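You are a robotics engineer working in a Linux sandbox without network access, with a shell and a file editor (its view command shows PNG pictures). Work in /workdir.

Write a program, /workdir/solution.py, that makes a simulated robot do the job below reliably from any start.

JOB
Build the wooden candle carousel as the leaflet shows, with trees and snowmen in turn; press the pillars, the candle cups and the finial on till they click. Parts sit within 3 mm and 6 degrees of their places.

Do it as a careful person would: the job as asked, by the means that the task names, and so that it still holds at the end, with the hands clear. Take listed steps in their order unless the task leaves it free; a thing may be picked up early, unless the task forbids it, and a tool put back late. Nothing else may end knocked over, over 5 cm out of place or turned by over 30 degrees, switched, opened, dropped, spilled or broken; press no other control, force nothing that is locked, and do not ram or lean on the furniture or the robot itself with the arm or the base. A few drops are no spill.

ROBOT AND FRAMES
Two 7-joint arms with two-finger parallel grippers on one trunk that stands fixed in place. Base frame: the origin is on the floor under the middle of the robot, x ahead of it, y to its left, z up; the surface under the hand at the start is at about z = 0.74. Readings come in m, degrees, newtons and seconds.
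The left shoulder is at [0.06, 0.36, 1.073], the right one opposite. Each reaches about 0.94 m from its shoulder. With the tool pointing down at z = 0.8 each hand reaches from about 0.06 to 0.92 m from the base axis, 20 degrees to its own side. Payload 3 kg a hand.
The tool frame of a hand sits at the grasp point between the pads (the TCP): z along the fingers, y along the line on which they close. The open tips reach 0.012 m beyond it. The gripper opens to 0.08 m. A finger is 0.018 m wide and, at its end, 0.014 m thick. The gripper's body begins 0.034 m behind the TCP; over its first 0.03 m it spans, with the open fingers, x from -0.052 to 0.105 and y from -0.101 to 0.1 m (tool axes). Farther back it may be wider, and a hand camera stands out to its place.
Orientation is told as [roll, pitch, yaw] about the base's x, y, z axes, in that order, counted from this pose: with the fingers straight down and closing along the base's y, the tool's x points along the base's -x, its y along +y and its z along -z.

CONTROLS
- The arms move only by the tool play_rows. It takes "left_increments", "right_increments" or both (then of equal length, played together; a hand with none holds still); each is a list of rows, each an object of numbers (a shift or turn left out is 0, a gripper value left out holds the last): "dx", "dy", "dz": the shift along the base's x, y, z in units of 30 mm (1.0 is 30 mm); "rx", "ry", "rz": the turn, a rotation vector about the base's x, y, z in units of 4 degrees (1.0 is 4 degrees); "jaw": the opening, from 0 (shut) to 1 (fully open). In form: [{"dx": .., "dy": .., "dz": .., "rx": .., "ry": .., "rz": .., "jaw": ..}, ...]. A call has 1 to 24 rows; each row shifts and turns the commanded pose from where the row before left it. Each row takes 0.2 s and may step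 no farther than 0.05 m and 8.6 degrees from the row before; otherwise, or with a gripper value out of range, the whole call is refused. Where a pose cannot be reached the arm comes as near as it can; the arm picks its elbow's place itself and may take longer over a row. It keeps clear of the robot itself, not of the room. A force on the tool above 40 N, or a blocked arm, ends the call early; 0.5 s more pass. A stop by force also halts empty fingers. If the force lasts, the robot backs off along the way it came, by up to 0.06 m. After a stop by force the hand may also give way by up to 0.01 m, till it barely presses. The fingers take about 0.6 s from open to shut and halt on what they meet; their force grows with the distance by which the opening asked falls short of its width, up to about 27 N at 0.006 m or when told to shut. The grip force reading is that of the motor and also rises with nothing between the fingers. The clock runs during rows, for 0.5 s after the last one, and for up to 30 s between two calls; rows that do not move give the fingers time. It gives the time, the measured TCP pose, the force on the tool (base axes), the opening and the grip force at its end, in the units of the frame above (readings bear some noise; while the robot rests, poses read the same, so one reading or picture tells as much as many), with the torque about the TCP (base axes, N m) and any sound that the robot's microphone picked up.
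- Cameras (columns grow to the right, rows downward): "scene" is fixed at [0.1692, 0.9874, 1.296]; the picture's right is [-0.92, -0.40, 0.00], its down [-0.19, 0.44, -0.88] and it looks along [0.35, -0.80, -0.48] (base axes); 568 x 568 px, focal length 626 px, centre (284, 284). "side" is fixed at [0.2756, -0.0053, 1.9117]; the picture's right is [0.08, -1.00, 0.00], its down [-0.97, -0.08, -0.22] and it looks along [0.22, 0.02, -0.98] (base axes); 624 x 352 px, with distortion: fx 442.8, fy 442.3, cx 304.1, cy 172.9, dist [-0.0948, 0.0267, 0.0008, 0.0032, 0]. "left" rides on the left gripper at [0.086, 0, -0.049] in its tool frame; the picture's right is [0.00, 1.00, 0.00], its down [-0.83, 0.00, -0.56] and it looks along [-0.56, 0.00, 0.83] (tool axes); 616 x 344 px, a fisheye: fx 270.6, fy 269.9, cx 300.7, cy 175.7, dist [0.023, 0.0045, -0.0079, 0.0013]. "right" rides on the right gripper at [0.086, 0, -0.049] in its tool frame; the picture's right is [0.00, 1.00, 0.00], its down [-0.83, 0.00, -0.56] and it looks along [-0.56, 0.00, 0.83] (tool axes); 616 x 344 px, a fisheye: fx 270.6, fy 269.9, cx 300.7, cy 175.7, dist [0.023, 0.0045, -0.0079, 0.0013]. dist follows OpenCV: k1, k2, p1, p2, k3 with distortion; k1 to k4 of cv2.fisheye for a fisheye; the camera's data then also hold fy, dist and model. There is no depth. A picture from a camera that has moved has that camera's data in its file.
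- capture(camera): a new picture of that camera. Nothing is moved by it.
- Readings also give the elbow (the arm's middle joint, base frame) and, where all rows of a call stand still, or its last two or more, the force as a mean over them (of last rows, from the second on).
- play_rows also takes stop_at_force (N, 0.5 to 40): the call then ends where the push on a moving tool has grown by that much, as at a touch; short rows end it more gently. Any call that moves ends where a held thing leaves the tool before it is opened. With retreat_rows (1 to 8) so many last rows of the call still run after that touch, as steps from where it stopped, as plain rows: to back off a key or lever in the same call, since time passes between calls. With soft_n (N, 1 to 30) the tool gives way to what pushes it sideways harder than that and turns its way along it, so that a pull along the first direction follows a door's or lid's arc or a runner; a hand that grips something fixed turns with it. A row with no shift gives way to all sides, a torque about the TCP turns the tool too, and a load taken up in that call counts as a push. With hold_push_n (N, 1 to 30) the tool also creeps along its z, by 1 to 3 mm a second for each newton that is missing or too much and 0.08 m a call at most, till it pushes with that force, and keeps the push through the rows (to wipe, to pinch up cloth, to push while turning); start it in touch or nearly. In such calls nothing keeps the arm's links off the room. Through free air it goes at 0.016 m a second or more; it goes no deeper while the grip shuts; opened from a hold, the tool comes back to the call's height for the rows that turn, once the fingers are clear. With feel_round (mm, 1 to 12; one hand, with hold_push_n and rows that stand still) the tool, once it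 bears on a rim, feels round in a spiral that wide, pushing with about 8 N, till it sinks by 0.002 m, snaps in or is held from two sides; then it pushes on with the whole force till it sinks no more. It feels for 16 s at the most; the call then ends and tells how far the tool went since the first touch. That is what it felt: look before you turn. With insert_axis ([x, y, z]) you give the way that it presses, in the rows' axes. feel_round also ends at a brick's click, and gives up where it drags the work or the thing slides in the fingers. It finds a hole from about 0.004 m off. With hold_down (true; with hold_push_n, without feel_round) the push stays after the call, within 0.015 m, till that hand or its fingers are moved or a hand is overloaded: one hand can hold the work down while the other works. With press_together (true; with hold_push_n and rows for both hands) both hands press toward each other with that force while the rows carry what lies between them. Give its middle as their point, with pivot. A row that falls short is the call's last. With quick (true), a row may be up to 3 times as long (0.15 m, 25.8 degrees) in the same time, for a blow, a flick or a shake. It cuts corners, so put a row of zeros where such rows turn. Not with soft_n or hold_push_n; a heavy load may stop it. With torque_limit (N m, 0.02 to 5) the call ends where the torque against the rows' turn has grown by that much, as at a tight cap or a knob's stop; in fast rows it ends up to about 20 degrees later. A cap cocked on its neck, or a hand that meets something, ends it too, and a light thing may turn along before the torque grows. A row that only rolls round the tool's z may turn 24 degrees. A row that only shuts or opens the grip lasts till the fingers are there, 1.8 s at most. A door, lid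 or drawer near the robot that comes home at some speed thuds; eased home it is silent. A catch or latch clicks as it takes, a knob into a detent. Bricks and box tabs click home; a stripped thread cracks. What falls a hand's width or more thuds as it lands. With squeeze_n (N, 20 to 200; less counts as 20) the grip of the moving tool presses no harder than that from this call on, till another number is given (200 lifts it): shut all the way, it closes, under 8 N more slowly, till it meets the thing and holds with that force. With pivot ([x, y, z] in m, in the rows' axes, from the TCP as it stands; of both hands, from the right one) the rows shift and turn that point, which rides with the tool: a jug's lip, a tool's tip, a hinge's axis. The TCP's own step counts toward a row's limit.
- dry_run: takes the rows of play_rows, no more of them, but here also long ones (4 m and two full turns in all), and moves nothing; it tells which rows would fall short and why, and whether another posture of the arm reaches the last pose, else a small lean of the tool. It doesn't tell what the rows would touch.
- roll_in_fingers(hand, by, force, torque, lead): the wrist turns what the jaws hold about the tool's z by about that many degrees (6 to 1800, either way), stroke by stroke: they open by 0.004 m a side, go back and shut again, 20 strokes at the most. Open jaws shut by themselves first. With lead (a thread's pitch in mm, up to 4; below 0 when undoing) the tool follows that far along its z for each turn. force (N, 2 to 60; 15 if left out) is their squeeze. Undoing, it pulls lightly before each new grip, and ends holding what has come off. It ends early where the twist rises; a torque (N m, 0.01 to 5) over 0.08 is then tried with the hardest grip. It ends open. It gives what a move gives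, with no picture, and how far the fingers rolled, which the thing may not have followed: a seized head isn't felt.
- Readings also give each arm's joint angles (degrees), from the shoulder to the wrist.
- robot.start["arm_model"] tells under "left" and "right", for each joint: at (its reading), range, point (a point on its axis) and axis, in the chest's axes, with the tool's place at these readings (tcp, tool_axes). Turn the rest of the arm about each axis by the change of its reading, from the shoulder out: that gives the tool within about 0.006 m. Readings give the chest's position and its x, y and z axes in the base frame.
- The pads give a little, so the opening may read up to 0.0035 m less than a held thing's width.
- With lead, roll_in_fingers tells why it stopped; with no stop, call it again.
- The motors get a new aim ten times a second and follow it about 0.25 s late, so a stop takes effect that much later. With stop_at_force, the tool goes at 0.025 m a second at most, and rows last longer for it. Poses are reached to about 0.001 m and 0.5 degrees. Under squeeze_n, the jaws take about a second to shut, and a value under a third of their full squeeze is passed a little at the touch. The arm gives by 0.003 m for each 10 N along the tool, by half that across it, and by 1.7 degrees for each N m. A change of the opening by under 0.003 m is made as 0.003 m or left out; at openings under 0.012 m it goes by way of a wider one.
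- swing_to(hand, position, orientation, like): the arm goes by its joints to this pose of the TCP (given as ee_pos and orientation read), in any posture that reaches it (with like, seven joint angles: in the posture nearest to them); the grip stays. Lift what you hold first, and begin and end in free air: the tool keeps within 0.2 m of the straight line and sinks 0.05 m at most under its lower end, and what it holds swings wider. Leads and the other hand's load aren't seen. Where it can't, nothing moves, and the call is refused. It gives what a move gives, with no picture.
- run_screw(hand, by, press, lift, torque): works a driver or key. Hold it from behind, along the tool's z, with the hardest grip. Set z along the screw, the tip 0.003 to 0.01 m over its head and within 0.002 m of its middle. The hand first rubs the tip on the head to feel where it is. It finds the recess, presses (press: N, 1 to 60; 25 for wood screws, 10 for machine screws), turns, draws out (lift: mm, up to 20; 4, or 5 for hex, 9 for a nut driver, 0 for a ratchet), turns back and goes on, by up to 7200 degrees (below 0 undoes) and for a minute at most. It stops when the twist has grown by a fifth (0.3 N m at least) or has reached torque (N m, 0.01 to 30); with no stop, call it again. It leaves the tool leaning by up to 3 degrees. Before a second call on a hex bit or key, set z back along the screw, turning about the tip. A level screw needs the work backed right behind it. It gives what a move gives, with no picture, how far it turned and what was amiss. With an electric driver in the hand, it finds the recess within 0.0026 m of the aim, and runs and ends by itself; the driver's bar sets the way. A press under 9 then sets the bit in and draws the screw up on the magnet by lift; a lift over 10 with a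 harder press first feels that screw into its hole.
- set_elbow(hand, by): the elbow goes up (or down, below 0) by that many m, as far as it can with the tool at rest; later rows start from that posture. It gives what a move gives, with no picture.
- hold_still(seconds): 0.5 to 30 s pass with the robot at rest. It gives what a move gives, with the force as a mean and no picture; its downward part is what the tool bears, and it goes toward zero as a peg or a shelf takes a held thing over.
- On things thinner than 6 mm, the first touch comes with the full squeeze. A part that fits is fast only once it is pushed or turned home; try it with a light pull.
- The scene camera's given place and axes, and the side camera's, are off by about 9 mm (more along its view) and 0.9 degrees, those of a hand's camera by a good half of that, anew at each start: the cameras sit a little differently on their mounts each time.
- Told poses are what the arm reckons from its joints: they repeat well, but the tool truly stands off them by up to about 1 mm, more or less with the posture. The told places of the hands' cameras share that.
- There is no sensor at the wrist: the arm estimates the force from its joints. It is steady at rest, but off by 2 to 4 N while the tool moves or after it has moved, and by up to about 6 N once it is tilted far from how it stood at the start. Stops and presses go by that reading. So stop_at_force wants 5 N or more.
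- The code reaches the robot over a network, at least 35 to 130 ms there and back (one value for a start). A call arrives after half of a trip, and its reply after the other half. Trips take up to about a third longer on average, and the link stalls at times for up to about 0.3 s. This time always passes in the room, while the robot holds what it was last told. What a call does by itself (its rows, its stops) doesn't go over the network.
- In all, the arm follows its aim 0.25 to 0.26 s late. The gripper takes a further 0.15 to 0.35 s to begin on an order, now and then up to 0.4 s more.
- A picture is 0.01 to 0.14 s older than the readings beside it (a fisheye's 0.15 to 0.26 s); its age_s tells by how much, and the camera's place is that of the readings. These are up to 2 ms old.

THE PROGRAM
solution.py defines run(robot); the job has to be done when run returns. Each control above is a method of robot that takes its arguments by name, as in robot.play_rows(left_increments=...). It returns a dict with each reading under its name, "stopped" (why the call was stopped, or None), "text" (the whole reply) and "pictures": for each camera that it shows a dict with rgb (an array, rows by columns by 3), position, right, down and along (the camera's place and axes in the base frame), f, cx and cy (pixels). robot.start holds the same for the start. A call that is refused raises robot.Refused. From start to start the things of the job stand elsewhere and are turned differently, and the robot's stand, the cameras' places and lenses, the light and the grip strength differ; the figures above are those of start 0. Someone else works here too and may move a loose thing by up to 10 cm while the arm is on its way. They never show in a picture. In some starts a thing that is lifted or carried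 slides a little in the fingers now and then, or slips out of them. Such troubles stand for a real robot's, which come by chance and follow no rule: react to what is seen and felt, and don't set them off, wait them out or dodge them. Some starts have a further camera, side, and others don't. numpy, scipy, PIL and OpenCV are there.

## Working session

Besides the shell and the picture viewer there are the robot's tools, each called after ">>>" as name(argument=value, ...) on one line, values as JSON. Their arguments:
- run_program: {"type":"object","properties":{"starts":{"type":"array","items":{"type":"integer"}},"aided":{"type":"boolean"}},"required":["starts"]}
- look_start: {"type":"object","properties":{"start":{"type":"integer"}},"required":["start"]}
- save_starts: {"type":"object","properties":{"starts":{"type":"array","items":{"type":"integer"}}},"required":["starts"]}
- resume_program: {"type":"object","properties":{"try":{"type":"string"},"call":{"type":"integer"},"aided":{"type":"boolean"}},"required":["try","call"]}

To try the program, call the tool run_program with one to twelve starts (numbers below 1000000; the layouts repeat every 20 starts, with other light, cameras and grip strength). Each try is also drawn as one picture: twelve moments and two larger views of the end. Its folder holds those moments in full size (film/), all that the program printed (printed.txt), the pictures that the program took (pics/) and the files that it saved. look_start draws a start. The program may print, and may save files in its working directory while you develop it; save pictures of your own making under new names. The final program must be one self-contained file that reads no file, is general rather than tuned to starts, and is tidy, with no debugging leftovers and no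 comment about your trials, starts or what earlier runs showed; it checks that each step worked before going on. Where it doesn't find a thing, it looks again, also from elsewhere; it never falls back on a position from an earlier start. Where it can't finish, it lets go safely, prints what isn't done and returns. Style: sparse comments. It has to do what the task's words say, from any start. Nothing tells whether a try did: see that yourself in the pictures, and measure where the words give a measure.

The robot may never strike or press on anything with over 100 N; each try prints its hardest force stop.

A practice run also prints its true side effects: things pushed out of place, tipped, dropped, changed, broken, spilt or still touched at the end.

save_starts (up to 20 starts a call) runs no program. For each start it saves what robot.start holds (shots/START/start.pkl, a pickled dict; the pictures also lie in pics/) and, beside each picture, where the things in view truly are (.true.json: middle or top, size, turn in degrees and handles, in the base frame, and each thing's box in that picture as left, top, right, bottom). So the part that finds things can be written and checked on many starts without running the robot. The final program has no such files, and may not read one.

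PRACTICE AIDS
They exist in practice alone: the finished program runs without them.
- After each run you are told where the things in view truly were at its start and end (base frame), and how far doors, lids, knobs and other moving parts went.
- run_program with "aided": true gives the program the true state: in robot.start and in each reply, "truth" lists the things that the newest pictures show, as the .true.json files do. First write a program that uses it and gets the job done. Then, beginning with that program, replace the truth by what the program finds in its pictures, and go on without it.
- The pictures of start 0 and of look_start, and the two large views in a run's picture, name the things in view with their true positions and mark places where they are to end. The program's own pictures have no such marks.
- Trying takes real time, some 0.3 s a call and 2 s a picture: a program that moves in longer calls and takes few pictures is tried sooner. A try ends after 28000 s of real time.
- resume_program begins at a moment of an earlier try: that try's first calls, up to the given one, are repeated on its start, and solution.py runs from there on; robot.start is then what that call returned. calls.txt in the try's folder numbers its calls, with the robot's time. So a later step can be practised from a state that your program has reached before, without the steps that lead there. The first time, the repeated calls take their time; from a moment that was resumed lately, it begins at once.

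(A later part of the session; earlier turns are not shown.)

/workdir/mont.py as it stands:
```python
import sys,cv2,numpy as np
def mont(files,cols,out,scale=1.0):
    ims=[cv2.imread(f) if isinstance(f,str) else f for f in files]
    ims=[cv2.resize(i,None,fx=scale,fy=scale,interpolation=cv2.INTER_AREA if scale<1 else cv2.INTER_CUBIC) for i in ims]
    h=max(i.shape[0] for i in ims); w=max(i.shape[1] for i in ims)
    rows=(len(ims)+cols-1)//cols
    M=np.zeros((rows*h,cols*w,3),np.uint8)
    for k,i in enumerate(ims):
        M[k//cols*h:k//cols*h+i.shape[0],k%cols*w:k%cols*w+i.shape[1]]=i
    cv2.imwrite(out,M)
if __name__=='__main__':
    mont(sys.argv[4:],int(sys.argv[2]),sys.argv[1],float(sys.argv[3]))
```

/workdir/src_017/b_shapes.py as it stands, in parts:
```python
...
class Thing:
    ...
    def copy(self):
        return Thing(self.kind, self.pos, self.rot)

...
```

>>> run_program(starts=[400,401,402,403,404,405,406,407,408,409])

```text
start 400: the program ran to its end; ended at 1165 s after 622 calls; force stops 0; side effects: none; picture: runs/017_start400/film.png
truly, at the start (base frame, m): carousel base middle [0.538, 0.014, 0.761], turned -95.0 degrees; carousel turntable middle [0.634, 0.27, 0.835], turned 33.0 degrees; wooden snowman middle [0.337, -0.073, 0.77], turned -56.0 degrees; red candle middle [0.524, -0.174, 0.779], turned -96.0 degrees; wooden fir tree middle [0.346, -0.311, 0.771], turned 138.0 degrees; red candle middle [0.518, -0.234, 0.779], turned -96.0 degrees; wooden snowman middle [0.685, -0.229, 0.77], turned 178.0 degrees; red candle middle [0.512, -0.294, 0.779], turned -96.0 degrees; wooden fir tree middle [0.686, -0.359, 0.771], turned 129.0 degrees; red candle middle [0.506, -0.353, 0.779], turned -96.0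 degrees; carousel top frame middle [0.656, 0.484, 0.751], turned -122.0 degrees; carousel fan middle [0.403, 0.396, 0.757], turned 39.0 degrees; carousel pillar middle [0.587, -0.181, 0.81], turned -96.0 degrees; candle cup middle [0.332, -0.179, 0.754], turned 172.0 degrees; carousel pillar middle [0.581, -0.24, 0.81], turned -96.0 degrees; candle cup middle [0.447, -0.188, 0.754], turned 2.0 degrees
truly, at the end (base frame, m): carousel base middle [0.539, 0.014, 0.761], turned -95.0 degrees; carousel turntable middle [0.539, 0.014, 0.86], turned -107.0 degrees; wooden snowman middle [0.529, -0.017, 0.804], turned -149.0 degrees; red candle middle [0.451, 0.021, 0.81], turned -59.0 degrees; wooden fir tree middle [0.569, 0.004, 0.805], turned 69.0 degrees; red candle middle [0.546, 0.102, 0.81], turned -96.0 degrees; wooden snowman middle [0.548, 0.044, 0.804], turned -163.0 degrees; red candle middle [0.531, -0.074, 0.81], turned -96.0 degrees; wooden fir tree middle [0.508, 0.023, 0.805], turned -10.0 degrees; red candle middle [0.627, 0.007, 0.81], turned -72.0 degrees; carousel top frame middle [0.539, 0.015, 0.888], turned 175.0 degrees; carousel fan middle [0.539, 0.014, 0.929], turned 36.0 degrees; carousel pillar middle [0.496, 0.064, 0.825], turned -96.0 degrees; candle cup middle [0.626, 0.007, 0.776], turned -179.0 degrees; carousel pillar middle [0.581, -0.036, 0.825], turned -96.0 degrees; candle cup middle [0.451, 0.021, 0.776], turned 1.0 degrees
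the cup is not where it was; looking again
The carousel is built.

start 401: the program ran to its end; ended at 1072 s after 565 calls; force stops 0; side effects: none; picture: runs/017_start401/film.png
truly, at the start (base frame, m): carousel base middle [0.622, 0.134, 0.761], turned -95.0 degrees; carousel turntable middle [0.717, 0.369, 0.835], turned -119.0 degrees; wooden snowman middle [0.469, 0.221, 0.77], turned 20.0 degrees; red candle middle [0.583, -0.041, 0.779], turned -84.0 degrees; wooden fir tree middle [0.462, -0.287, 0.771], turned 155.0 degrees; red candle middle [0.59, -0.101, 0.779], turned -84.0 degrees; wooden snowman middle [0.453, 0.008, 0.77], turned 153.0 degrees; red candle middle [0.596, -0.16, 0.779], turned -84.0 degrees; wooden fir tree middle [0.733, -0.332, 0.771], turned -59.0 degrees; red candle middle [0.603, -0.22, 0.779], turned -84.0 degrees; carousel top frame middle [0.872, 0.556, 0.751], turned 33.0 degrees; carousel fan middle [0.482, 0.405, 0.757], turned -168.0 degrees; carousel pillar middle [0.647, -0.034, 0.81], turned -84.0 degrees; candle cup middle [0.549, -0.288, 0.754], turned -161.0 degrees; carousel pillar middle [0.653, -0.094, 0.81], turned -84.0 degrees; candle cup middle [0.429, -0.354, 0.754], turned -112.0 degrees
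truly, at the end (base frame, m): carousel base middle [0.623, 0.134, 0.761], turned -95.0 degrees; carousel turntable middle [0.623, 0.134, 0.86], turned -162.0 degrees; wooden snowman middle [0.613, 0.164, 0.804], turned 92.0 degrees; red candle middle [0.535, 0.142, 0.81], turned -96.0 degrees; wooden fir tree middle [0.653, 0.143, 0.805], turned 112.0 degrees; red candle middle [0.711, 0.126, 0.81], turned -72.0 degrees; wooden snowman middle [0.633, 0.103, 0.804], turned 140.0 degrees; red candle middle [0.632, 0.222, 0.81], turned -84.0 degrees; wooden fir tree middle [0.593, 0.123, 0.805], turned -99.0 degrees; red candle middle [0.615, 0.046, 0.81], turned -96.0 degrees; carousel top frame middle [0.624, 0.133, 0.888], turned -6.0 degrees; carousel fan middle [0.623, 0.133, 0.929], turned -168.0 degrees; carousel pillar middle [0.581, 0.185, 0.825], turned -84.0 degrees; candle cup middle [0.615, 0.046, 0.776], turned -173.0 degrees; carousel pillar middle [0.674, 0.176, 0.825], turned -85.0 degrees; candle cup middle [0.632, 0.221, 0.776], turned -115.0 degrees
The carousel is built.

start 402: the program ran to its end; ended at 1138 s after 610 calls; force stops 0; side effects: none; picture: runs/017_start402/film.png
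truly, at the start (base frame, m): carousel base middle [0.603, 0.183, 0.761], turned 4.0 degrees; carousel turntable middle [0.652, 0.387, 0.835], turned -171.0 degrees; wooden snowman middle [0.413, 0.149, 0.77], turned 173.0 degrees; red candle middle [0.578, -0.01, 0.779], turned -90.0 degrees; wooden fir tree middle [0.525, -0.033, 0.771], turned 3.0 degrees; red candle middle [0.578, -0.07, 0.779], turned -90.0 degrees; wooden snowman middle [0.469, -0.193, 0.77], turned 156.0 degrees; red candle middle [0.578, -0.13, 0.779], turned -90.0 degrees; wooden fir tree middle [0.468, -0.13, 0.771], turned 85.0 degrees; red candle middle [0.578, -0.19, 0.779], turned -90.0 degrees; carousel top frame middle [0.761, 0.559, 0.751], turned -93.0 degrees; carousel fan middle [0.435, 0.583, 0.757], turned 147.0 degrees; carousel pillar middle [0.642, -0.01, 0.81], turned -90.0 degrees; candle cup middle [0.428, 0.059, 0.754], turned -174.0 degrees; carousel pillar middle [0.642, -0.07, 0.81], turned -90.0 degrees; candle cup middle [0.459, -0.002, 0.754], turned 151.0 degrees
truly, at the end (base frame, m): carousel base middle [0.603, 0.182, 0.761], turned 3.0 degrees; carousel turntable middle [0.602, 0.183, 0.86], turned -172.0 degrees; wooden snowman middle [0.598, 0.214, 0.804], turned -153.0 degrees; red candle middle [0.514, 0.178, 0.81], turned -102.0 degrees; wooden fir tree middle [0.634, 0.187, 0.805], turned -82.0 degrees; red candle middle [0.607, 0.094, 0.81], turned -90.0 degrees; wooden snowman middle [0.607, 0.151, 0.804], turned 131.0 degrees; red candle middle [0.691, 0.187, 0.81], turned -90.0 degrees; wooden fir tree middle [0.57, 0.178, 0.805], turned -35.0 degrees; red candle middle [0.599, 0.271, 0.81], turned -89.0 degrees; carousel top frame middle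 [0.603, 0.183, 0.888], turned 93.0 degrees; carousel fan middle [0.602, 0.182, 0.929], turned 147.0 degrees; carousel pillar middle [0.651, 0.138, 0.825], turned -91.0 degrees; candle cup middle [0.69, 0.187, 0.776], turned -171.0 degrees; carousel pillar middle [0.554, 0.227, 0.825], turned -91.0 degrees; candle cup middle [0.607, 0.095, 0.776], turned 115.0 degrees
the frame was missed; looking again
The carousel is built.

start 403: the program ran to its end; ended at 1125 s after 608 calls; force stops 0; side effects: none; picture: runs/017_start403/film.png
truly, at the start (base frame, m): carousel base middle [0.612, 0.144, 0.761], turned 83.0 degrees; carousel turntable middle [0.64, 0.329, 0.835], turned -87.0 degrees; wooden snowman middle [0.483, -0.35, 0.77], turned -59.0 degrees; red candle middle [0.573, -0.038, 0.779], turned -89.0 degrees; wooden fir tree middle [0.781, -0.086, 0.771], turned -36.0 degrees; red candle middle [0.574, -0.098, 0.779], turned -89.0 degrees; wooden snowman middle [0.366, 0.142, 0.77], turned 61.0 degrees; red candle middle [0.575, -0.158, 0.779], turned -89.0 degrees; wooden fir tree middle [0.734, -0.237, 0.771], turned 107.0 degrees; red candle middle [0.577, -0.218, 0.779], turned -89.0 degrees; carousel top frame middle [0.749, 0.535, 0.751], turned 50.0 degrees; carousel fan middle [0.449, 0.564, 0.757], turned -108.0 degrees; carousel pillar middle [0.637, -0.037, 0.81], turned -89.0 degrees; candle cup middle [0.451, -0.08, 0.754], turned 36.0 degrees; carousel pillar middle [0.638, -0.097, 0.81], turned -89.0 degrees; candle cup middle [0.435, -0.221, 0.754], turned 104.0 degrees
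truly, at the end (base frame, m): carousel base middle [0.611, 0.144, 0.761], turned 83.0 degrees; carousel turntable middle [0.611, 0.144, 0.86], turned 115.0 degrees; wooden snowman middle [0.64, 0.158, 0.804], turned 59.0 degrees; red candle middle [0.523, 0.155, 0.81], turned -77.0 degrees; wooden fir tree middle [0.624, 0.115, 0.805], turned 0.0 degrees; red candle middle [0.621, 0.232, 0.81], turned -89.0 degrees; wooden snowman middle [0.582, 0.131, 0.804], turned -107.0 degrees; red candle middle [0.698, 0.134, 0.81], turned -125.0 degrees; wooden fir tree middle [0.597, 0.173, 0.805], turned -51.0 degrees; red candle middle [0.6, 0.056, 0.81], turned -113.0 degrees; carousel top frame middle [0.611, 0.145, 0.888], turned -7.0 degrees; carousel fan middle [0.611, 0.144, 0.929], turned -108.0 degrees; carousel pillar middle [0.57, 0.196, 0.825], turned -89.0 degrees; candle cup middle [0.698, 0.134, 0.776], turned 64.0 degrees; carousel pillar middle [0.663, 0.185, 0.825], turned -87.0 degrees; candle cup middle [0.622, 0.232, 0.776], turned 105.0 degrees
The carousel is built.

start 404: the program ran to its end; ended at 1081 s after 559 calls; force stops 0; side effects: none; picture: runs/017_start404/film.png
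truly, at the start (base frame, m): carousel base middle [0.602, 0.12, 0.761], turned -79.0 degrees; carousel turntable middle [0.668, 0.372, 0.835], turned -91.0 degrees; wooden snowman middle [0.377, -0.073, 0.77], turned -15.0 degrees; red candle middle [0.57, -0.072, 0.779], turned -88.0 degrees; wooden fir tree middle [0.403, -0.161, 0.771], turned 178.0 degrees; red candle middle [0.572, -0.132, 0.779], turned -88.0 degrees; wooden snowman middle [0.37, -0.249, 0.77], turned 178.0 degrees; red candle middle [0.574, -0.192, 0.779], turned -88.0 degrees; wooden fir tree middle [0.372, -0.34, 0.771], turned 126.0 degrees; red candle middle [0.576, -0.252, 0.779], turned -88.0 degrees; carousel top frame middle [0.777, 0.513, 0.751], turned 103.0 degrees; carousel fan middle [0.494, 0.509, 0.757], turned -95.0 degrees; carousel pillar middle [0.634, -0.07, 0.81], turned -88.0 degrees; candle cup middle [0.706, -0.135, 0.754], turned 47.0 degrees; carousel pillar middle [0.636, -0.13, 0.81], turned -88.0 degrees; candle cup middle [0.497, -0.17, 0.754], turned 134.0 degrees
truly, at the end (base frame, m): carousel base middle [0.601, 0.12, 0.761], turned -79.0 degrees; carousel turntable middle [0.601, 0.12, 0.86], turned 28.0 degrees; wooden snowman middle [0.586, 0.148, 0.804], turned 79.0 degrees; red candle middle [0.688, 0.137, 0.81], turned -100.0 degrees; wooden fir tree middle [0.572, 0.105, 0.805], turned -27.0 degrees; red candle middle [0.515, 0.104, 0.81], turned 175.0 degrees; wooden snowman middle [0.616, 0.092, 0.804], turned 166.0 degrees; red candle middle [0.585, 0.207, 0.81], turned -88.0 degrees; wooden fir tree middle [0.63, 0.136, 0.805], turned -139.0 degrees; red candle middle [0.618, 0.034, 0.81], turned -101.0 degrees; carousel top frame middle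 [0.601, 0.121, 0.888], turned 11.0 degrees; carousel fan middle [0.601, 0.121, 0.929], turned -89.0 degrees; carousel pillar middle [0.547, 0.158, 0.825], turned -88.0 degrees; candle cup middle [0.515, 0.104, 0.776], turned 46.0 degrees; carousel pillar middle [0.639, 0.175, 0.825], turned -89.0 degrees; candle cup middle [0.585, 0.207, 0.776], turned 51.0 degrees
The carousel is built.

start 405: the program ran to its end; ended at 1390 s after 735 calls; force stops 0; side effects: none; picture: runs/017_start405/film.png
truly, at the start (base frame, m): carousel base middle [0.462, 0.222, 0.761], turned -79.0 degrees; carousel turntable middle [0.617, 0.432, 0.835], turned 78.0 degrees; wooden snowman middle [0.36, -0.085, 0.77], turned 102.0 degrees; red candle middle [0.528, -0.005, 0.779], turned -86.0 degrees; wooden fir tree middle [0.406, 0.032, 0.771], turned -162.0 degrees; red candle middle [0.533, -0.065, 0.779], turned -86.0 degrees; wooden snowman middle [0.392, -0.025, 0.77], turned -149.0 degrees; red candle middle [0.537, -0.125, 0.779], turned -86.0 degrees; wooden fir tree middle [0.469, 0.006, 0.771], turned 48.0 degrees; red candle middle [0.541, -0.184, 0.779], turned -86.0 degrees; carousel top frame middle [0.696, 0.624, 0.751], turned 11.0 degrees; carousel fan middle [0.381, 0.588, 0.757], turned 21.0 degrees; carousel pillar middle [0.592, 0.0, 0.81], turned -86.0 degrees; candle cup middle [0.332, 0.043, 0.754], turned -9.0 degrees; carousel pillar middle [0.596, -0.06, 0.81], turned -86.0 degrees; candle cup middle [0.449, -0.197, 0.754], turned 61.0 degrees
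truly, at the end (base frame, m): carousel base middle [0.447, 0.244, 0.761], turned -62.0 degrees; carousel turntable middle [0.447, 0.244, 0.86], turned -88.0 degrees; wooden snowman middle [0.415, 0.243, 0.804], turned -40.0 degrees; red candle middle [0.37, 0.202, 0.81], turned -30.0 degrees; wooden fir tree middle [0.448, 0.212, 0.805], turned 114.0 degrees; red candle middle [0.405, 0.321, 0.81], turned -41.0 degrees; wooden snowman middle [0.479, 0.245, 0.804], turned 173.0 degrees; red candle middle [0.489, 0.167, 0.81], turned -93.0 degrees; wooden fir tree middle [0.446, 0.276, 0.805], turned 75.0 degrees; red candle middle [0.524, 0.286, 0.81], turned -72.0 degrees; carousel top frame middle [0.447, 0.243, 0.888], turned -62.0 degrees; carousel fan middle [0.447, 0.244, 0.929], turned 122.0 degrees; carousel pillar middle [0.384, 0.263, 0.825], turned -68.0 degrees; candle cup middle [0.525, 0.286, 0.776], turned 8.0 degrees; carousel pillar middle [0.51, 0.225, 0.825], turned -69.0 degrees; candle cup middle [0.489, 0.167, 0.776], turned 17.0 degrees
the left arm stopped: stopped in row 22 (left hand): the held thing left the tool; the commanded pose is now the measured one; looking again
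the fan is not in the fingers as it should be; looking again
The carousel is built.

start 406: the program ran to its end; ended at 1205 s after 655 calls; force stops 0; side effects: none; picture: runs/017_start406/film.png
truly, at the start (base frame, m): carousel base middle [0.423, 0.133, 0.761], turned 80.0 degrees; carousel turntable middle [0.633, 0.142, 0.835], turned -18.0 degrees; wooden snowman middle [0.436, -0.095, 0.77], turned 32.0 degrees; red candle middle [0.538, -0.058, 0.779], turned -87.0 degrees; wooden fir tree middle [0.512, -0.319, 0.771], turned -75.0 degrees; red candle middle [0.541, -0.117, 0.779], turned -87.0 degrees; wooden snowman middle [0.697, -0.067, 0.77], turned 22.0 degrees; red candle middle [0.544, -0.177, 0.779], turned -87.0 degrees; wooden fir tree middle [0.743, -0.243, 0.771], turned 8.0 degrees; red candle middle [0.547, -0.237, 0.779], turned -87.0 degrees; carousel top frame middle [0.705, 0.514, 0.751], turned 67.0 degrees; carousel fan middle [0.408, 0.531, 0.757], turned -46.0 degrees; carousel pillar middle [0.602, -0.054, 0.81], turned -87.0 degrees; candle cup middle [0.464, -0.21, 0.754], turned -180.0 degrees; carousel pillar middle [0.605, -0.114, 0.81], turned -87.0 degrees; candle cup middle [0.407, -0.229, 0.754], turned 83.0 degrees
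truly, at the end (base frame, m): carousel base middle [0.424, 0.133, 0.761], turned 80.0 degrees; carousel turntable middle [0.423, 0.133, 0.86], turned 126.0 degrees; wooden snowman middle [0.398, 0.114, 0.804], turned -143.0 degrees; red candle middle [0.337, 0.149, 0.81], turned -75.0 degrees; wooden fir tree middle [0.442, 0.107, 0.805], turned -75.0 degrees; red candle middle [0.439, 0.22, 0.81], turned -87.0 degrees; wooden snowman middle [0.449, 0.152, 0.804], turned -63.0 degrees; red candle middle [0.408, 0.046, 0.81], turned -123.0 degrees; wooden fir tree middle [0.404, 0.159, 0.805], turned -164.0 degrees; red candle middle [0.511, 0.117, 0.81], turned -75.0 degrees; carousel top frame middle [0.424, 0.133, 0.888], turned -10.0 degrees; carousel fan middle [0.424, 0.133, 0.929], turned -46.0 degrees; carousel pillar middle [0.386, 0.187, 0.825], turned -87.0 degrees; candle cup middle [0.408, 0.047, 0.776], turned -155.0 degrees; carousel pillar middle [0.478, 0.171, 0.825], turned -88.0 degrees; candle cup middle [0.439, 0.22, 0.776], turned 96.0 degrees
the left arm stopped: stopped in row 6 (left hand): the held thing left the tool; the commanded pose is now the measured one; looking again
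The carousel is built.

start 407: the program ran to its end; ended at 1290 s after 678 calls; force stops 0; side effects: none; picture: runs/017_start407/film.png
truly, at the start (base frame, m): carousel base middle [0.605, 0.172, 0.761], turned 93.0 degrees; carousel turntable middle [0.711, 0.374, 0.835], turned 100.0 degrees; wooden snowman middle [0.776, 0.173, 0.77], turned -165.0 degrees; red candle middle [0.593, 0.007, 0.779], turned -89.0 degrees; wooden fir tree middle [0.729, -0.061, 0.771], turned 170.0 degrees; red candle middle [0.594, -0.053, 0.779], turned -89.0 degrees; wooden snowman middle [0.421, 0.015, 0.77], turned 5.0 degrees; red candle middle [0.594, -0.113, 0.779], turned -89.0 degrees; wooden fir tree middle [0.461, 0.101, 0.771], turned 11.0 degrees; red candle middle [0.595, -0.173, 0.779], turned -89.0 degrees; carousel top frame middle [0.706, 0.555, 0.751], turned -27.0 degrees; carousel fan middle [0.47, 0.464, 0.757], turned -167.0 degrees; carousel pillar middle [0.657, 0.008, 0.81], turned -89.0 degrees; candle cup middle [0.504, -0.066, 0.754], turned 52.0 degrees; carousel pillar middle [0.658, -0.052, 0.81], turned -89.0 degrees; candle cup middle [0.477, -0.161, 0.754], turned 82.0 degrees
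truly, at the end (base frame, m): carousel base middle [0.605, 0.172, 0.761], turned 92.0 degrees; carousel turntable middle [0.605, 0.172, 0.86], turned -78.0 degrees; wooden snowman middle [0.636, 0.179, 0.804], turned 76.0 degrees; red candle middle [0.517, 0.169, 0.81], turned -125.0 degrees; wooden fir tree middle [0.612, 0.141, 0.805], turned 158.0 degrees; red candle middle [0.609, 0.084, 0.81], turned -89.0 degrees; wooden snowman middle [0.574, 0.165, 0.804], turned -169.0 degrees; red candle middle [0.694, 0.176, 0.81], turned -90.0 degrees; wooden fir tree middle [0.598, 0.204, 0.805], turned 157.0 degrees; red candle middle [0.602, 0.26, 0.81], turned -84.0 degrees; carousel top frame middle [0.606, 0.173, 0.888], turned -88.0 degrees; carousel fan middle [0.605, 0.172, 0.929], turned -167.0 degrees; carousel pillar middle [0.654, 0.127, 0.825], turned -91.0 degrees; candle cup middle [0.602, 0.26, 0.776], turned -32.0 degrees; carousel pillar middle [0.557, 0.217, 0.825], turned -90.0 degrees; candle cup middle [0.693, 0.175, 0.776], turned 108.0 degrees
the frame is not where it was; looking again
The carousel is built.

start 408: the program ran to its end; ended at 1281 s after 653 calls; force stops 0; side effects: none; picture: runs/017_start408/film.png
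truly, at the start (base frame, m): carousel base middle [0.692, 0.177, 0.761], turned -113.0 degrees; carousel turntable middle [0.764, 0.401, 0.835], turned -80.0 degrees; wooden snowman middle [0.565, -0.101, 0.77], turned -91.0 degrees; red candle middle [0.678, -0.01, 0.779], turned -90.0 degrees; wooden fir tree middle [0.833, -0.172, 0.771], turned 172.0 degrees; red candle middle [0.678, -0.07, 0.779], turned -90.0 degrees; wooden snowman middle [0.465, -0.006, 0.77], turned 63.0 degrees; red candle middle [0.678, -0.13, 0.779], turned -90.0 degrees; wooden fir tree middle [0.613, -0.07, 0.771], turned -25.0 degrees; red candle middle [0.678, -0.19, 0.779], turned -90.0 degrees; carousel top frame middle [0.774, 0.639, 0.751], turned -131.0 degrees; carousel fan middle [0.538, 0.554, 0.757], turned 144.0 degrees; carousel pillar middle [0.742, -0.01, 0.81], turned -90.0 degrees; candle cup middle [0.494, 0.058, 0.754], turned -159.0 degrees; carousel pillar middle [0.742, -0.07, 0.81], turned -90.0 degrees; candle cup middle [0.486, -0.069, 0.754], turned 64.0 degrees
truly, at the end (base frame, m): carousel base middle [0.692, 0.176, 0.761], turned -113.0 degrees; carousel turntable middle [0.692, 0.176, 0.86], turned 5.0 degrees; wooden snowman middle [0.724, 0.178, 0.804], turned -20.0 degrees; red candle middle [0.773, 0.141, 0.81], turned -102.0 degrees; wooden fir tree middle [0.69, 0.207, 0.805], turned -153.0 degrees; red candle middle [0.611, 0.211, 0.81], turned -67.0 degrees; wooden snowman middle [0.66, 0.173, 0.804], turned -179.0 degrees; red candle middle [0.727, 0.257, 0.81], turned -138.0 degrees; wooden fir tree middle [0.694, 0.143, 0.805], turned -178.0 degrees; red candle middle [0.657, 0.095, 0.81], turned -89.0 degrees; carousel top frame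 middle [0.693, 0.175, 0.888], turned -114.0 degrees; carousel fan middle [0.692, 0.175, 0.929], turned 155.0 degrees; carousel pillar middle [0.668, 0.237, 0.825], turned -78.0 degrees; candle cup middle [0.727, 0.257, 0.776], turned -145.0 degrees; carousel pillar middle [0.753, 0.2, 0.825], turned -173.0 degrees; candle cup middle [0.773, 0.141, 0.776], turned 64.0 degrees
the left arm stopped: stopped in row 5 (left hand): the held thing left the tool; the commanded pose is now the measured one; looking again
The carousel is built.

start 409: the program ran to its end; ended at 1013 s after 554 calls; force stops 0; side effects: none; picture: runs/017_start409/film.png
truly, at the start (base frame, m): carousel base middle [0.528, 0.055, 0.761], turned 174.0 degrees; carousel turntable middle [0.74, 0.057, 0.835], turned -66.0 degrees; wooden snowman middle [0.527, -0.118, 0.77], turned 55.0 degrees; red candle middle [0.628, -0.11, 0.779], turned -90.0 degrees; wooden fir tree middle [0.592, -0.414, 0.771], turned -138.0 degrees; red candle middle [0.628, -0.17, 0.779], turned -90.0 degrees; wooden snowman middle [0.552, -0.305, 0.77], turned 0.0 degrees; red candle middle [0.628, -0.23, 0.779], turned -90.0 degrees; wooden fir tree middle [0.484, -0.283, 0.771], turned 69.0 degrees; red candle middle [0.628, -0.29, 0.779], turned -90.0 degrees; carousel top frame middle [0.879, 0.378, 0.751], turned 16.0 degrees; carousel fan middle [0.563, 0.53, 0.757], turned -18.0 degrees; carousel pillar middle [0.692, -0.11, 0.81], turned -90.0 degrees; candle cup middle [0.469, -0.184, 0.754], turned 120.0 degrees; carousel pillar middle [0.692, -0.17, 0.81], turned -90.0 degrees; candle cup middle [0.765, -0.111, 0.754], turned 170.0 degrees
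truly, at the end (base frame, m): carousel base middle [0.527, 0.056, 0.761], turned 174.0 degrees; carousel turntable middle [0.527, 0.056, 0.86], turned 97.0 degrees; wooden snowman middle [0.495, 0.052, 0.804], turned -133.0 degrees; red candle middle [0.537, 0.144, 0.81], turned -91.0 degrees; wooden fir tree middle [0.523, 0.088, 0.805], turned 23.0 degrees; red candle middle [0.439, 0.065, 0.81], turned -65.0 degrees; wooden snowman middle [0.559, 0.06, 0.804], turned 79.0 degrees; red candle middle [0.517, -0.032, 0.81], turned -91.0 degrees; wooden fir tree middle [0.531, 0.025, 0.805], turned 46.0 degrees; red candle middle [0.615, 0.046, 0.81], turned -78.0 degrees; carousel top frame middle [0.527, 0.057, 0.888], turned -97.0 degrees; carousel fan middle [0.527, 0.057, 0.929], turned -18.0 degrees; carousel pillar middle [0.475, 0.015, 0.825], turned -91.0 degrees; candle cup middle [0.536, 0.143, 0.776], turned 132.0 degrees; carousel pillar middle [0.578, 0.097, 0.825], turned -90.0 degrees; candle cup middle [0.439, 0.066, 0.776], turned 170.0 degrees
The carousel is built.
```

```bash
cd /workdir; ls runs/017_start400 runs/017_start400/film; ls runs/017_start400/pics | tail -5; tail -8 runs/017_start400/calls.txt | cut -c1-250; python3 -c "
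from PIL import Image; import glob
for f in sorted(glob.glob('runs/017_start400/film/*'))[-3:]+['runs/017_start400/film.png']: print(f, Image.open(f).size)"
```

```text
runs/017_start400:
calls.txt
film
film.png
pics
printed.txt
solution.py

runs/017_start400/film:
00_0s.png
01_32s.png
02_58s.png
03_130s.png
04_216s.png
05_306s.png
06_381s.png
07_527s.png
08_726s.png
09_944s.png
10_1048s.png
11_1165s.png
656_left.png
658_left.json
658_left.png
665_left.json
665_left.png
615 1153.4 s set_elbow
616 1158.3 s play_rows
617 1159.4 s set_elbow
618 1161.4 s swing_to
619 1162.1 s play_rows
620 1163.0 s set_elbow
621 1164.2 s play_rows
622 1165.1 s set_elbow
runs/017_start400/film/09_944s.png (640, 400)
runs/017_start400/film/10_1048s.png (640, 400)
runs/017_start400/film/11_1165s.png (640, 400)
runs/017_start400/film.png (1280, 1000)
```

View /workdir/runs/017_start405/film.png

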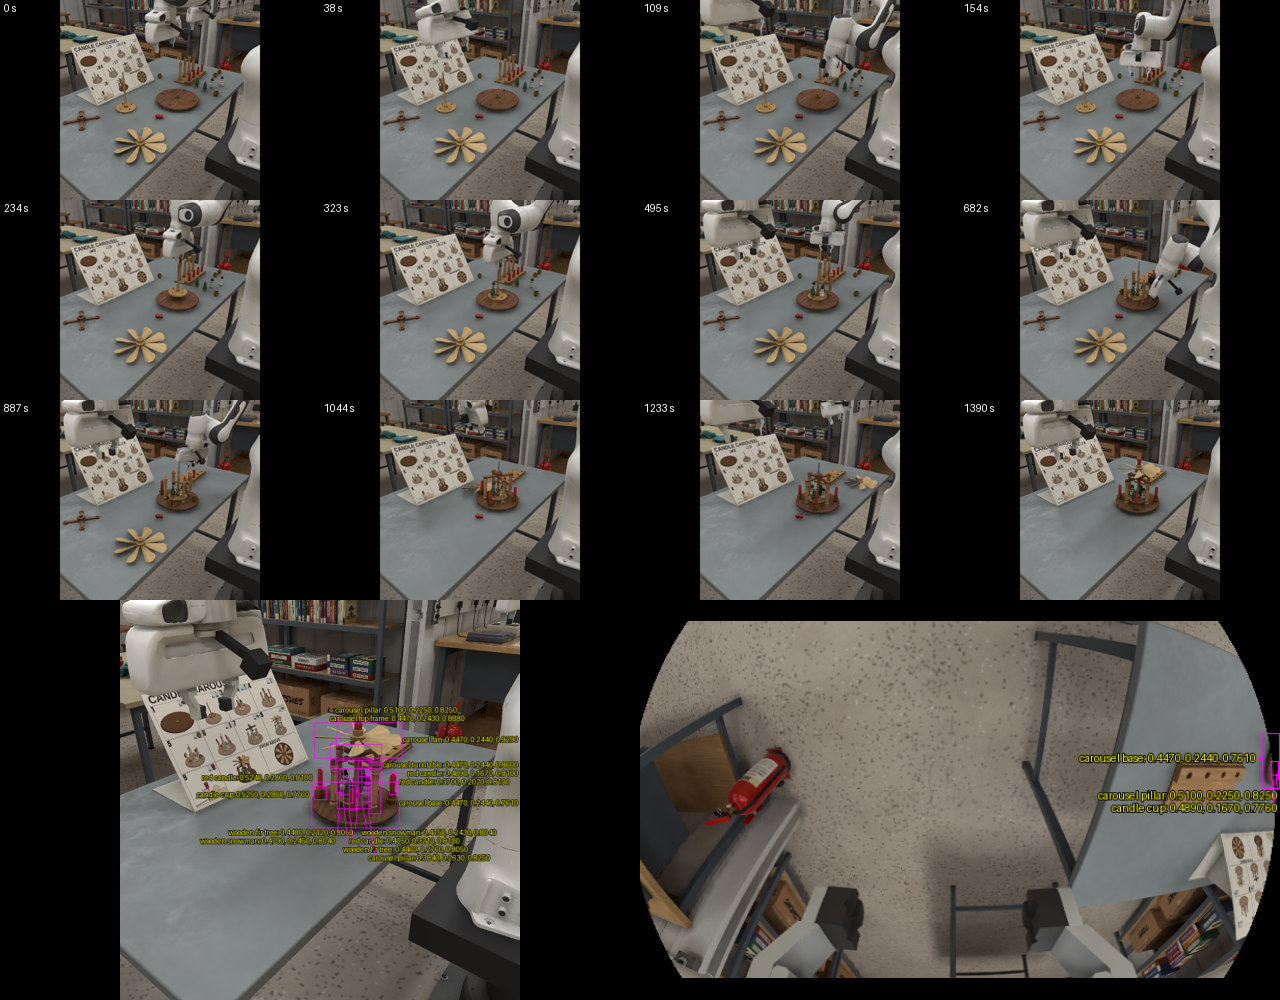

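```bash
cd /workdir; cat > ends.py <<'EOF'
import sys,glob,cv2,numpy as np
from mont import mont
ims=[]
for r in sorted(glob.glob('runs/%s_*'%sys.argv[1])):
    f=sorted(glob.glob(r+'/pics/*.png'),key=lambda f:int(f.split('/')[-1].split('_')[0]))[-1]
    im=cv2.imread(f)[0:344,130:470].copy(); cv2.putText(im,r[-3:],(5,18),0,.6,(0,0,255),2); ims.append(im)
mont(ims,5,'v/a.jpg')
EOF
python3 ends.py 017; python3 - <<'EOF'
import glob,json
fs=sorted(glob.glob('/workdir/runs/017_start405/pics/*.json'),key=lambda f:int(f.split('/')[-1].split('_')[0]))
print(len(fs)); print(open(fs[-1]).read()[:600]); print([f.split('/')[-1][:-5] for f in fs[-62:]])
EOF
```

```text
169
{"position": [0.4543, 0.2573, 1.1288], "right": [0.8646, -0.5023, 0.0027], "down": [-0.4873, -0.8402, -0.2383], "along": [0.122, 0.2047, -0.9712], "f": 270.6, "cx": 300.7, "cy": 175.7, "fy": 269.9, "dist": [0.023, 0.0045, -0.0079, 0.0013], "model": "fisheye", "age_s": 0.222}
['516_left', '521_left', '530_right', '535_right', '538_right', '540_right', '545_right', '557_left', '563_left', '567_left', '569_left', '574_left', '577_left', '582_left', '585_left', '587_left', '595_left', '599_left', '604_left', '612_left', '616_left', '620_left', '625_left', '629_left', '635_right', '639_right', '643_right', '647_right', '651_right', '659_left', '661_left', '663_left', '665_left', '667_left', '670_left', '675_left', '677_left', '690_left', '694_left', '698_left', '702_left', '706_left', '713_right', '715_right', '718_right', '720_right', '722_right', '724_right', '726_right', '729_right', '733_right', '736_right', '745_left', '750_left', '753_left', '755_left', '761_left', '765_left', '770_left', '774_left', '777_left', '784_left']
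```

View /workdir/v/a.jpg

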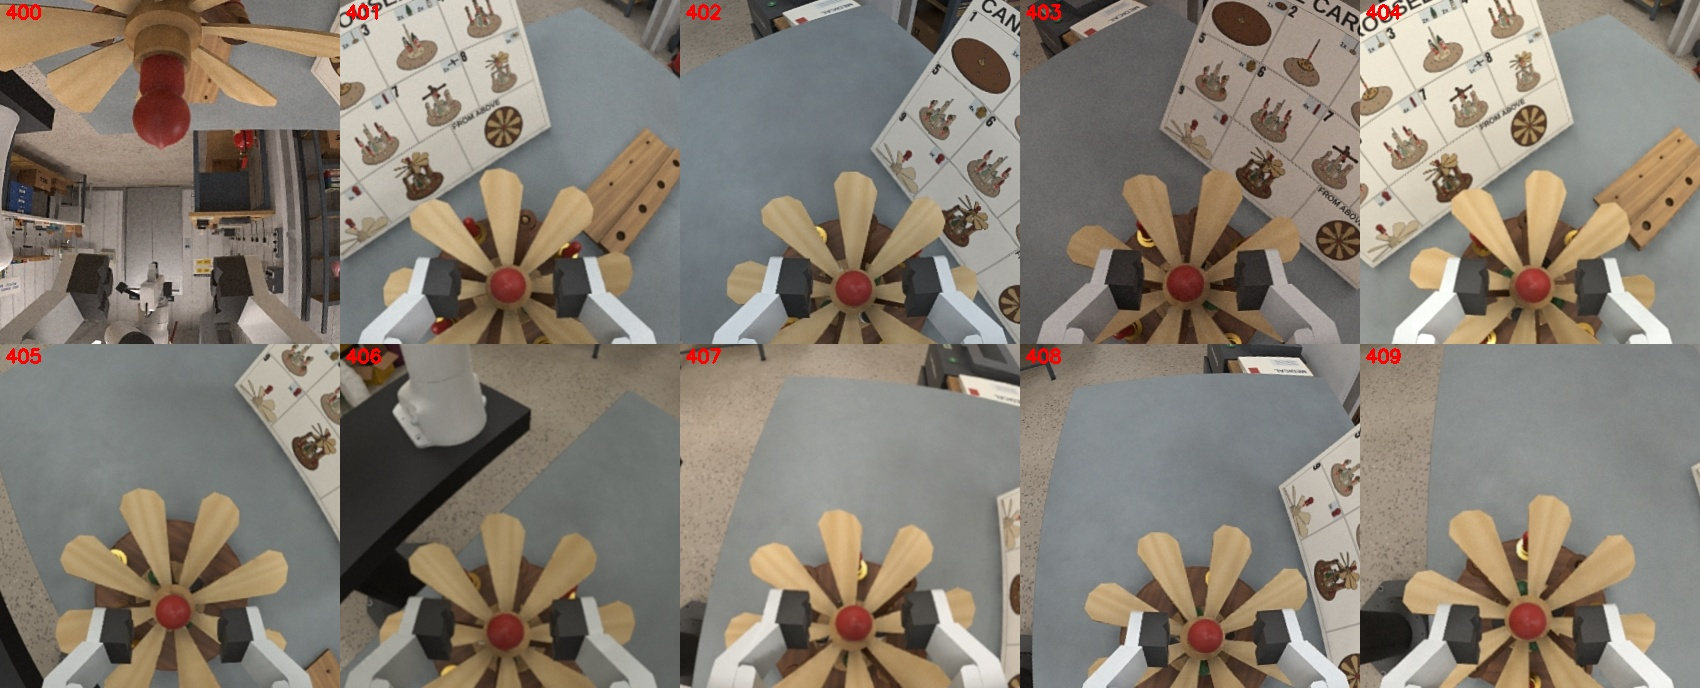

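```bash
cd /workdir; cat > pv.py <<'EOF'
import sys,glob,cv2,os
from mont import mont
ims=[]
for n in sys.argv[2:]:
    f=glob.glob('runs/%s*/pics/%03d_*.png'%(sys.argv[1],int(n)))[0]
    im=cv2.resize(cv2.imread(f),None,fx=.68,fy=.68,interpolation=cv2.INTER_AREA); cv2.putText(im,n,(5,18),0,.6,(0,0,255),2); ims.append(im)
mont(ims,4,'v/a.jpg')
EOF
python3 pv.py 017_start405 574 577 582 585 587 604 629 659 663 667 670 675 677 690 706 745; awk '$2>980 && $2<1200' runs/017_start405/calls.txt | tr '\n' ';' | cut -c1-3000
```

```text
536 981.3 s play_rows;537 981.4 s capture;538 983.4 s play_rows;539 988.7 s play_rows;540 994.1 s play_rows;541 996.5 s play_rows;542 997.6 s play_rows;543 999.8 s play_rows;544 999.9 s capture;545 1000.7 s dry_run;546 1006.1 s play_rows;547 1006.9 s play_rows;548 1007.0 s capture;549 1008.9 s play_rows;550 1010.9 s play_rows;551 1012.0 s play_rows;552 1013.8 s play_rows;553 1013.9 s capture;554 1020.5 s play_rows;555 1021.7 s play_rows;556 1022.4 s play_rows;557 1023.2 s play_rows;558 1024.1 s set_elbow;559 1027.5 s play_rows;560 1028.4 s set_elbow;561 1028.5 s capture;562 1029.4 s set_elbow;563 1033.0 s play_rows;564 1033.9 s set_elbow;565 1034.0 s capture;566 1034.9 s set_elbow;567 1038.5 s play_rows;568 1039.4 s set_elbow;569 1039.5 s capture;570 1040.5 s set_elbow;571 1043.7 s play_rows;572 1044.5 s set_elbow;573 1044.6 s capture;574 1045.6 s set_elbow;575 1048.8 s play_rows;576 1049.7 s set_elbow;577 1049.8 s capture;578 1050.8 s set_elbow;579 1054.6 s play_rows;580 1055.5 s set_elbow;581 1058.7 s play_rows;582 1059.5 s set_elbow;583 1059.6 s capture;584 1060.6 s set_elbow;585 1064.2 s play_rows;586 1065.1 s set_elbow;587 1065.1 s capture;588 1066.1 s set_elbow;589 1069.7 s play_rows;590 1070.6 s set_elbow;591 1070.7 s capture;592 1071.7 s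 set_elbow;593 1074.9 s play_rows;594 1075.8 s set_elbow;595 1075.8 s capture;596 1076.8 s set_elbow;597 1080.0 s play_rows;598 1080.9 s set_elbow;599 1081.0 s capture;600 1107.6 s set_elbow;601 1112.0 s play_rows;602 1112.8 s set_elbow;603 1113.7 s set_elbow;604 1119.2 s play_rows;605 1121.2 s play_rows;606 1121.3 s capture;607 1125.4 s play_rows;608 1125.5 s capture;609 1129.6 s play_rows;610 1129.6 s capture;611 1133.3 s play_rows;612 1133.4 s capture;613 1137.1 s play_rows;614 1137.2 s capture;615 1142.1 s dry_run;616 1145.9 s play_rows;617 1145.9 s capture;618 1148.1 s play_rows;619 1150.1 s play_rows;620 1151.5 s play_rows;621 1153.2 s play_rows;622 1153.3 s capture;623 1160.5 s play_rows;624 1160.5 s capture;625 1168.0 s play_rows;626 1173.2 s play_rows;627 1174.1 s set_elbow;628 1177.8 s play_rows;629 1178.9 s play_rows;630 1181.1 s play_rows;631 1183.9 s play_rows;632 1184.7 s play_rows;633 1185.5 s set_elbow;634 1191.0 s play_rows;635 1191.9 s set_elbow;636 1191.9 s capture;637 1192.9 s set_elbow;638 1196.5 s play_rows;639 1197.4 s set_elbow;640 1197.5 s capture;641 1198.4 s set_elbow;
```

View /workdir/v/a.jpg

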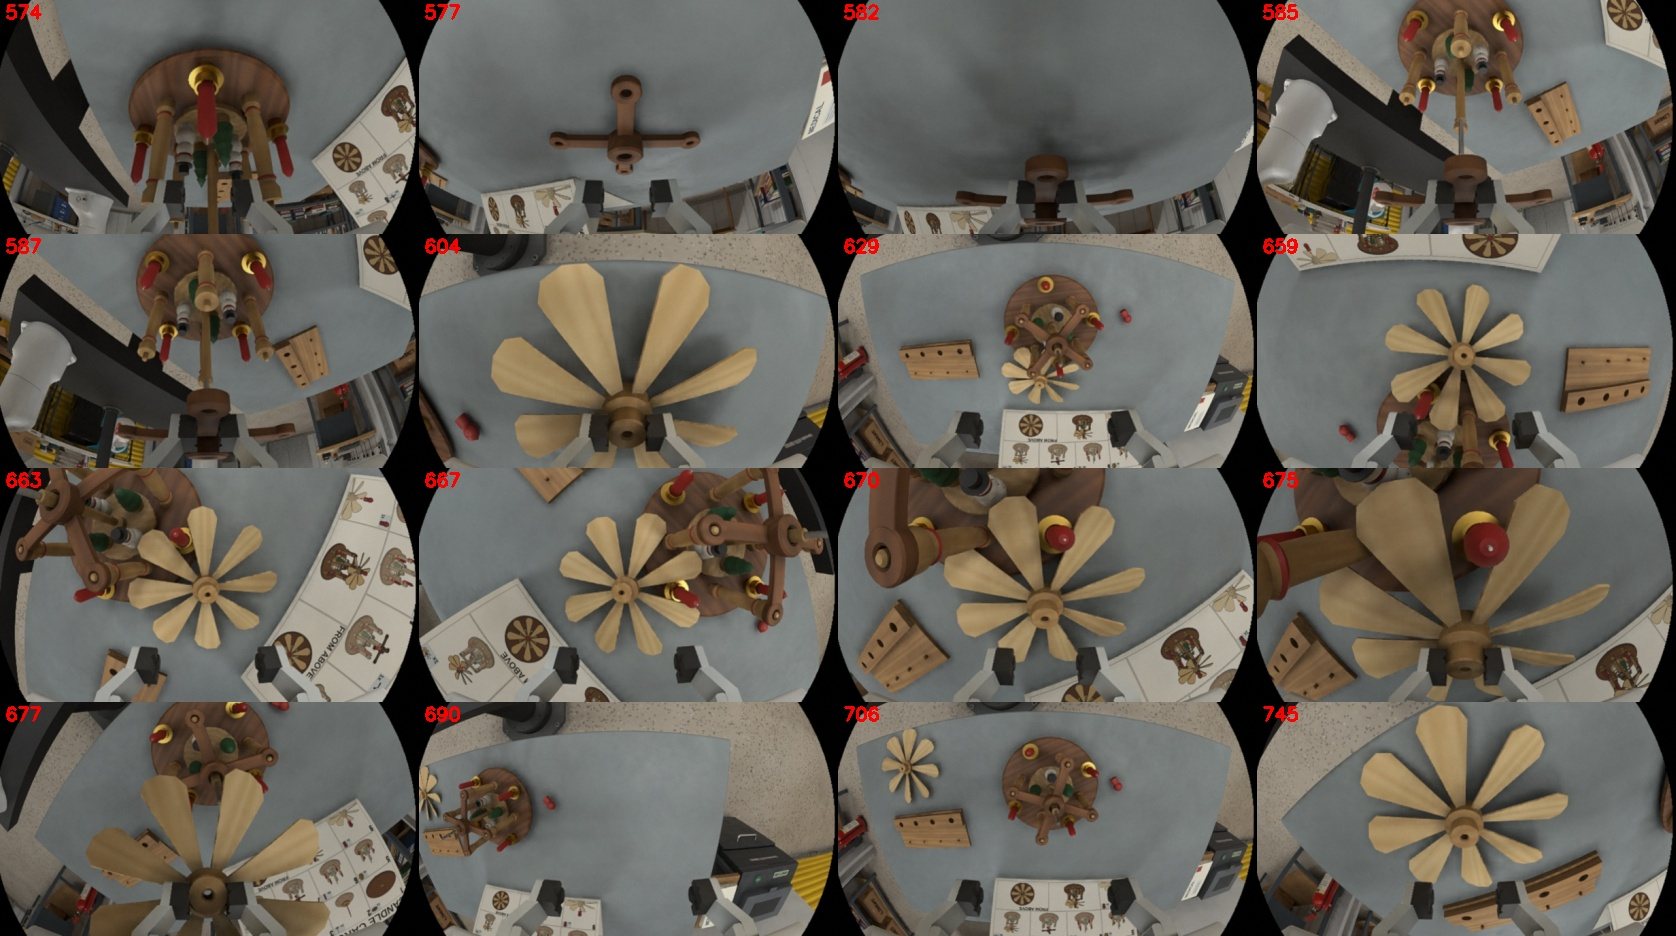

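```bash
cd /workdir; ls runs/017_start402/pics/*.png | sed 's/.*\///;s/.png//' | sort -n | tail -36 | tr '\n' ' '
```

```text
502_left 507_left 510_left 512_left 517_left 526_right 531_right 533_right 535_right 541_right 549_left 557_left 559_left 561_left 563_left 566_left 571_right 573_right 575_right 577_right 580_right 587_left 592_left 596_left 598_left 605_left 612_left 617_left 620_left 622_left 628_left 634_left 639_left 644_left 646_left 653_left 
```

```bash
cd /workdir; python3 pv.py 017_start402 541 549 557 559 561 563 580 587; sed -n '/^50[0-9] /p;/^51[0-9] /p' runs/017_start402/calls.txt | tr '\n' ';'
```

```text
500 919.2 s play_rows;501 919.5 s capture;502 921.6 s play_rows;503 923.5 s play_rows;504 924.6 s play_rows;505 925.8 s play_rows;506 929.3 s play_rows;507 930.1 s play_rows;508 933.4 s play_rows;509 933.5 s capture;510 937.1 s play_rows;511 937.2 s capture;512 940.9 s play_rows;513 940.9 s capture;514 944.2 s play_rows;515 944.2 s capture;516 947.5 s play_rows;517 947.5 s capture;518 951.4 s play_rows;519 952.5 s set_elbow;
```

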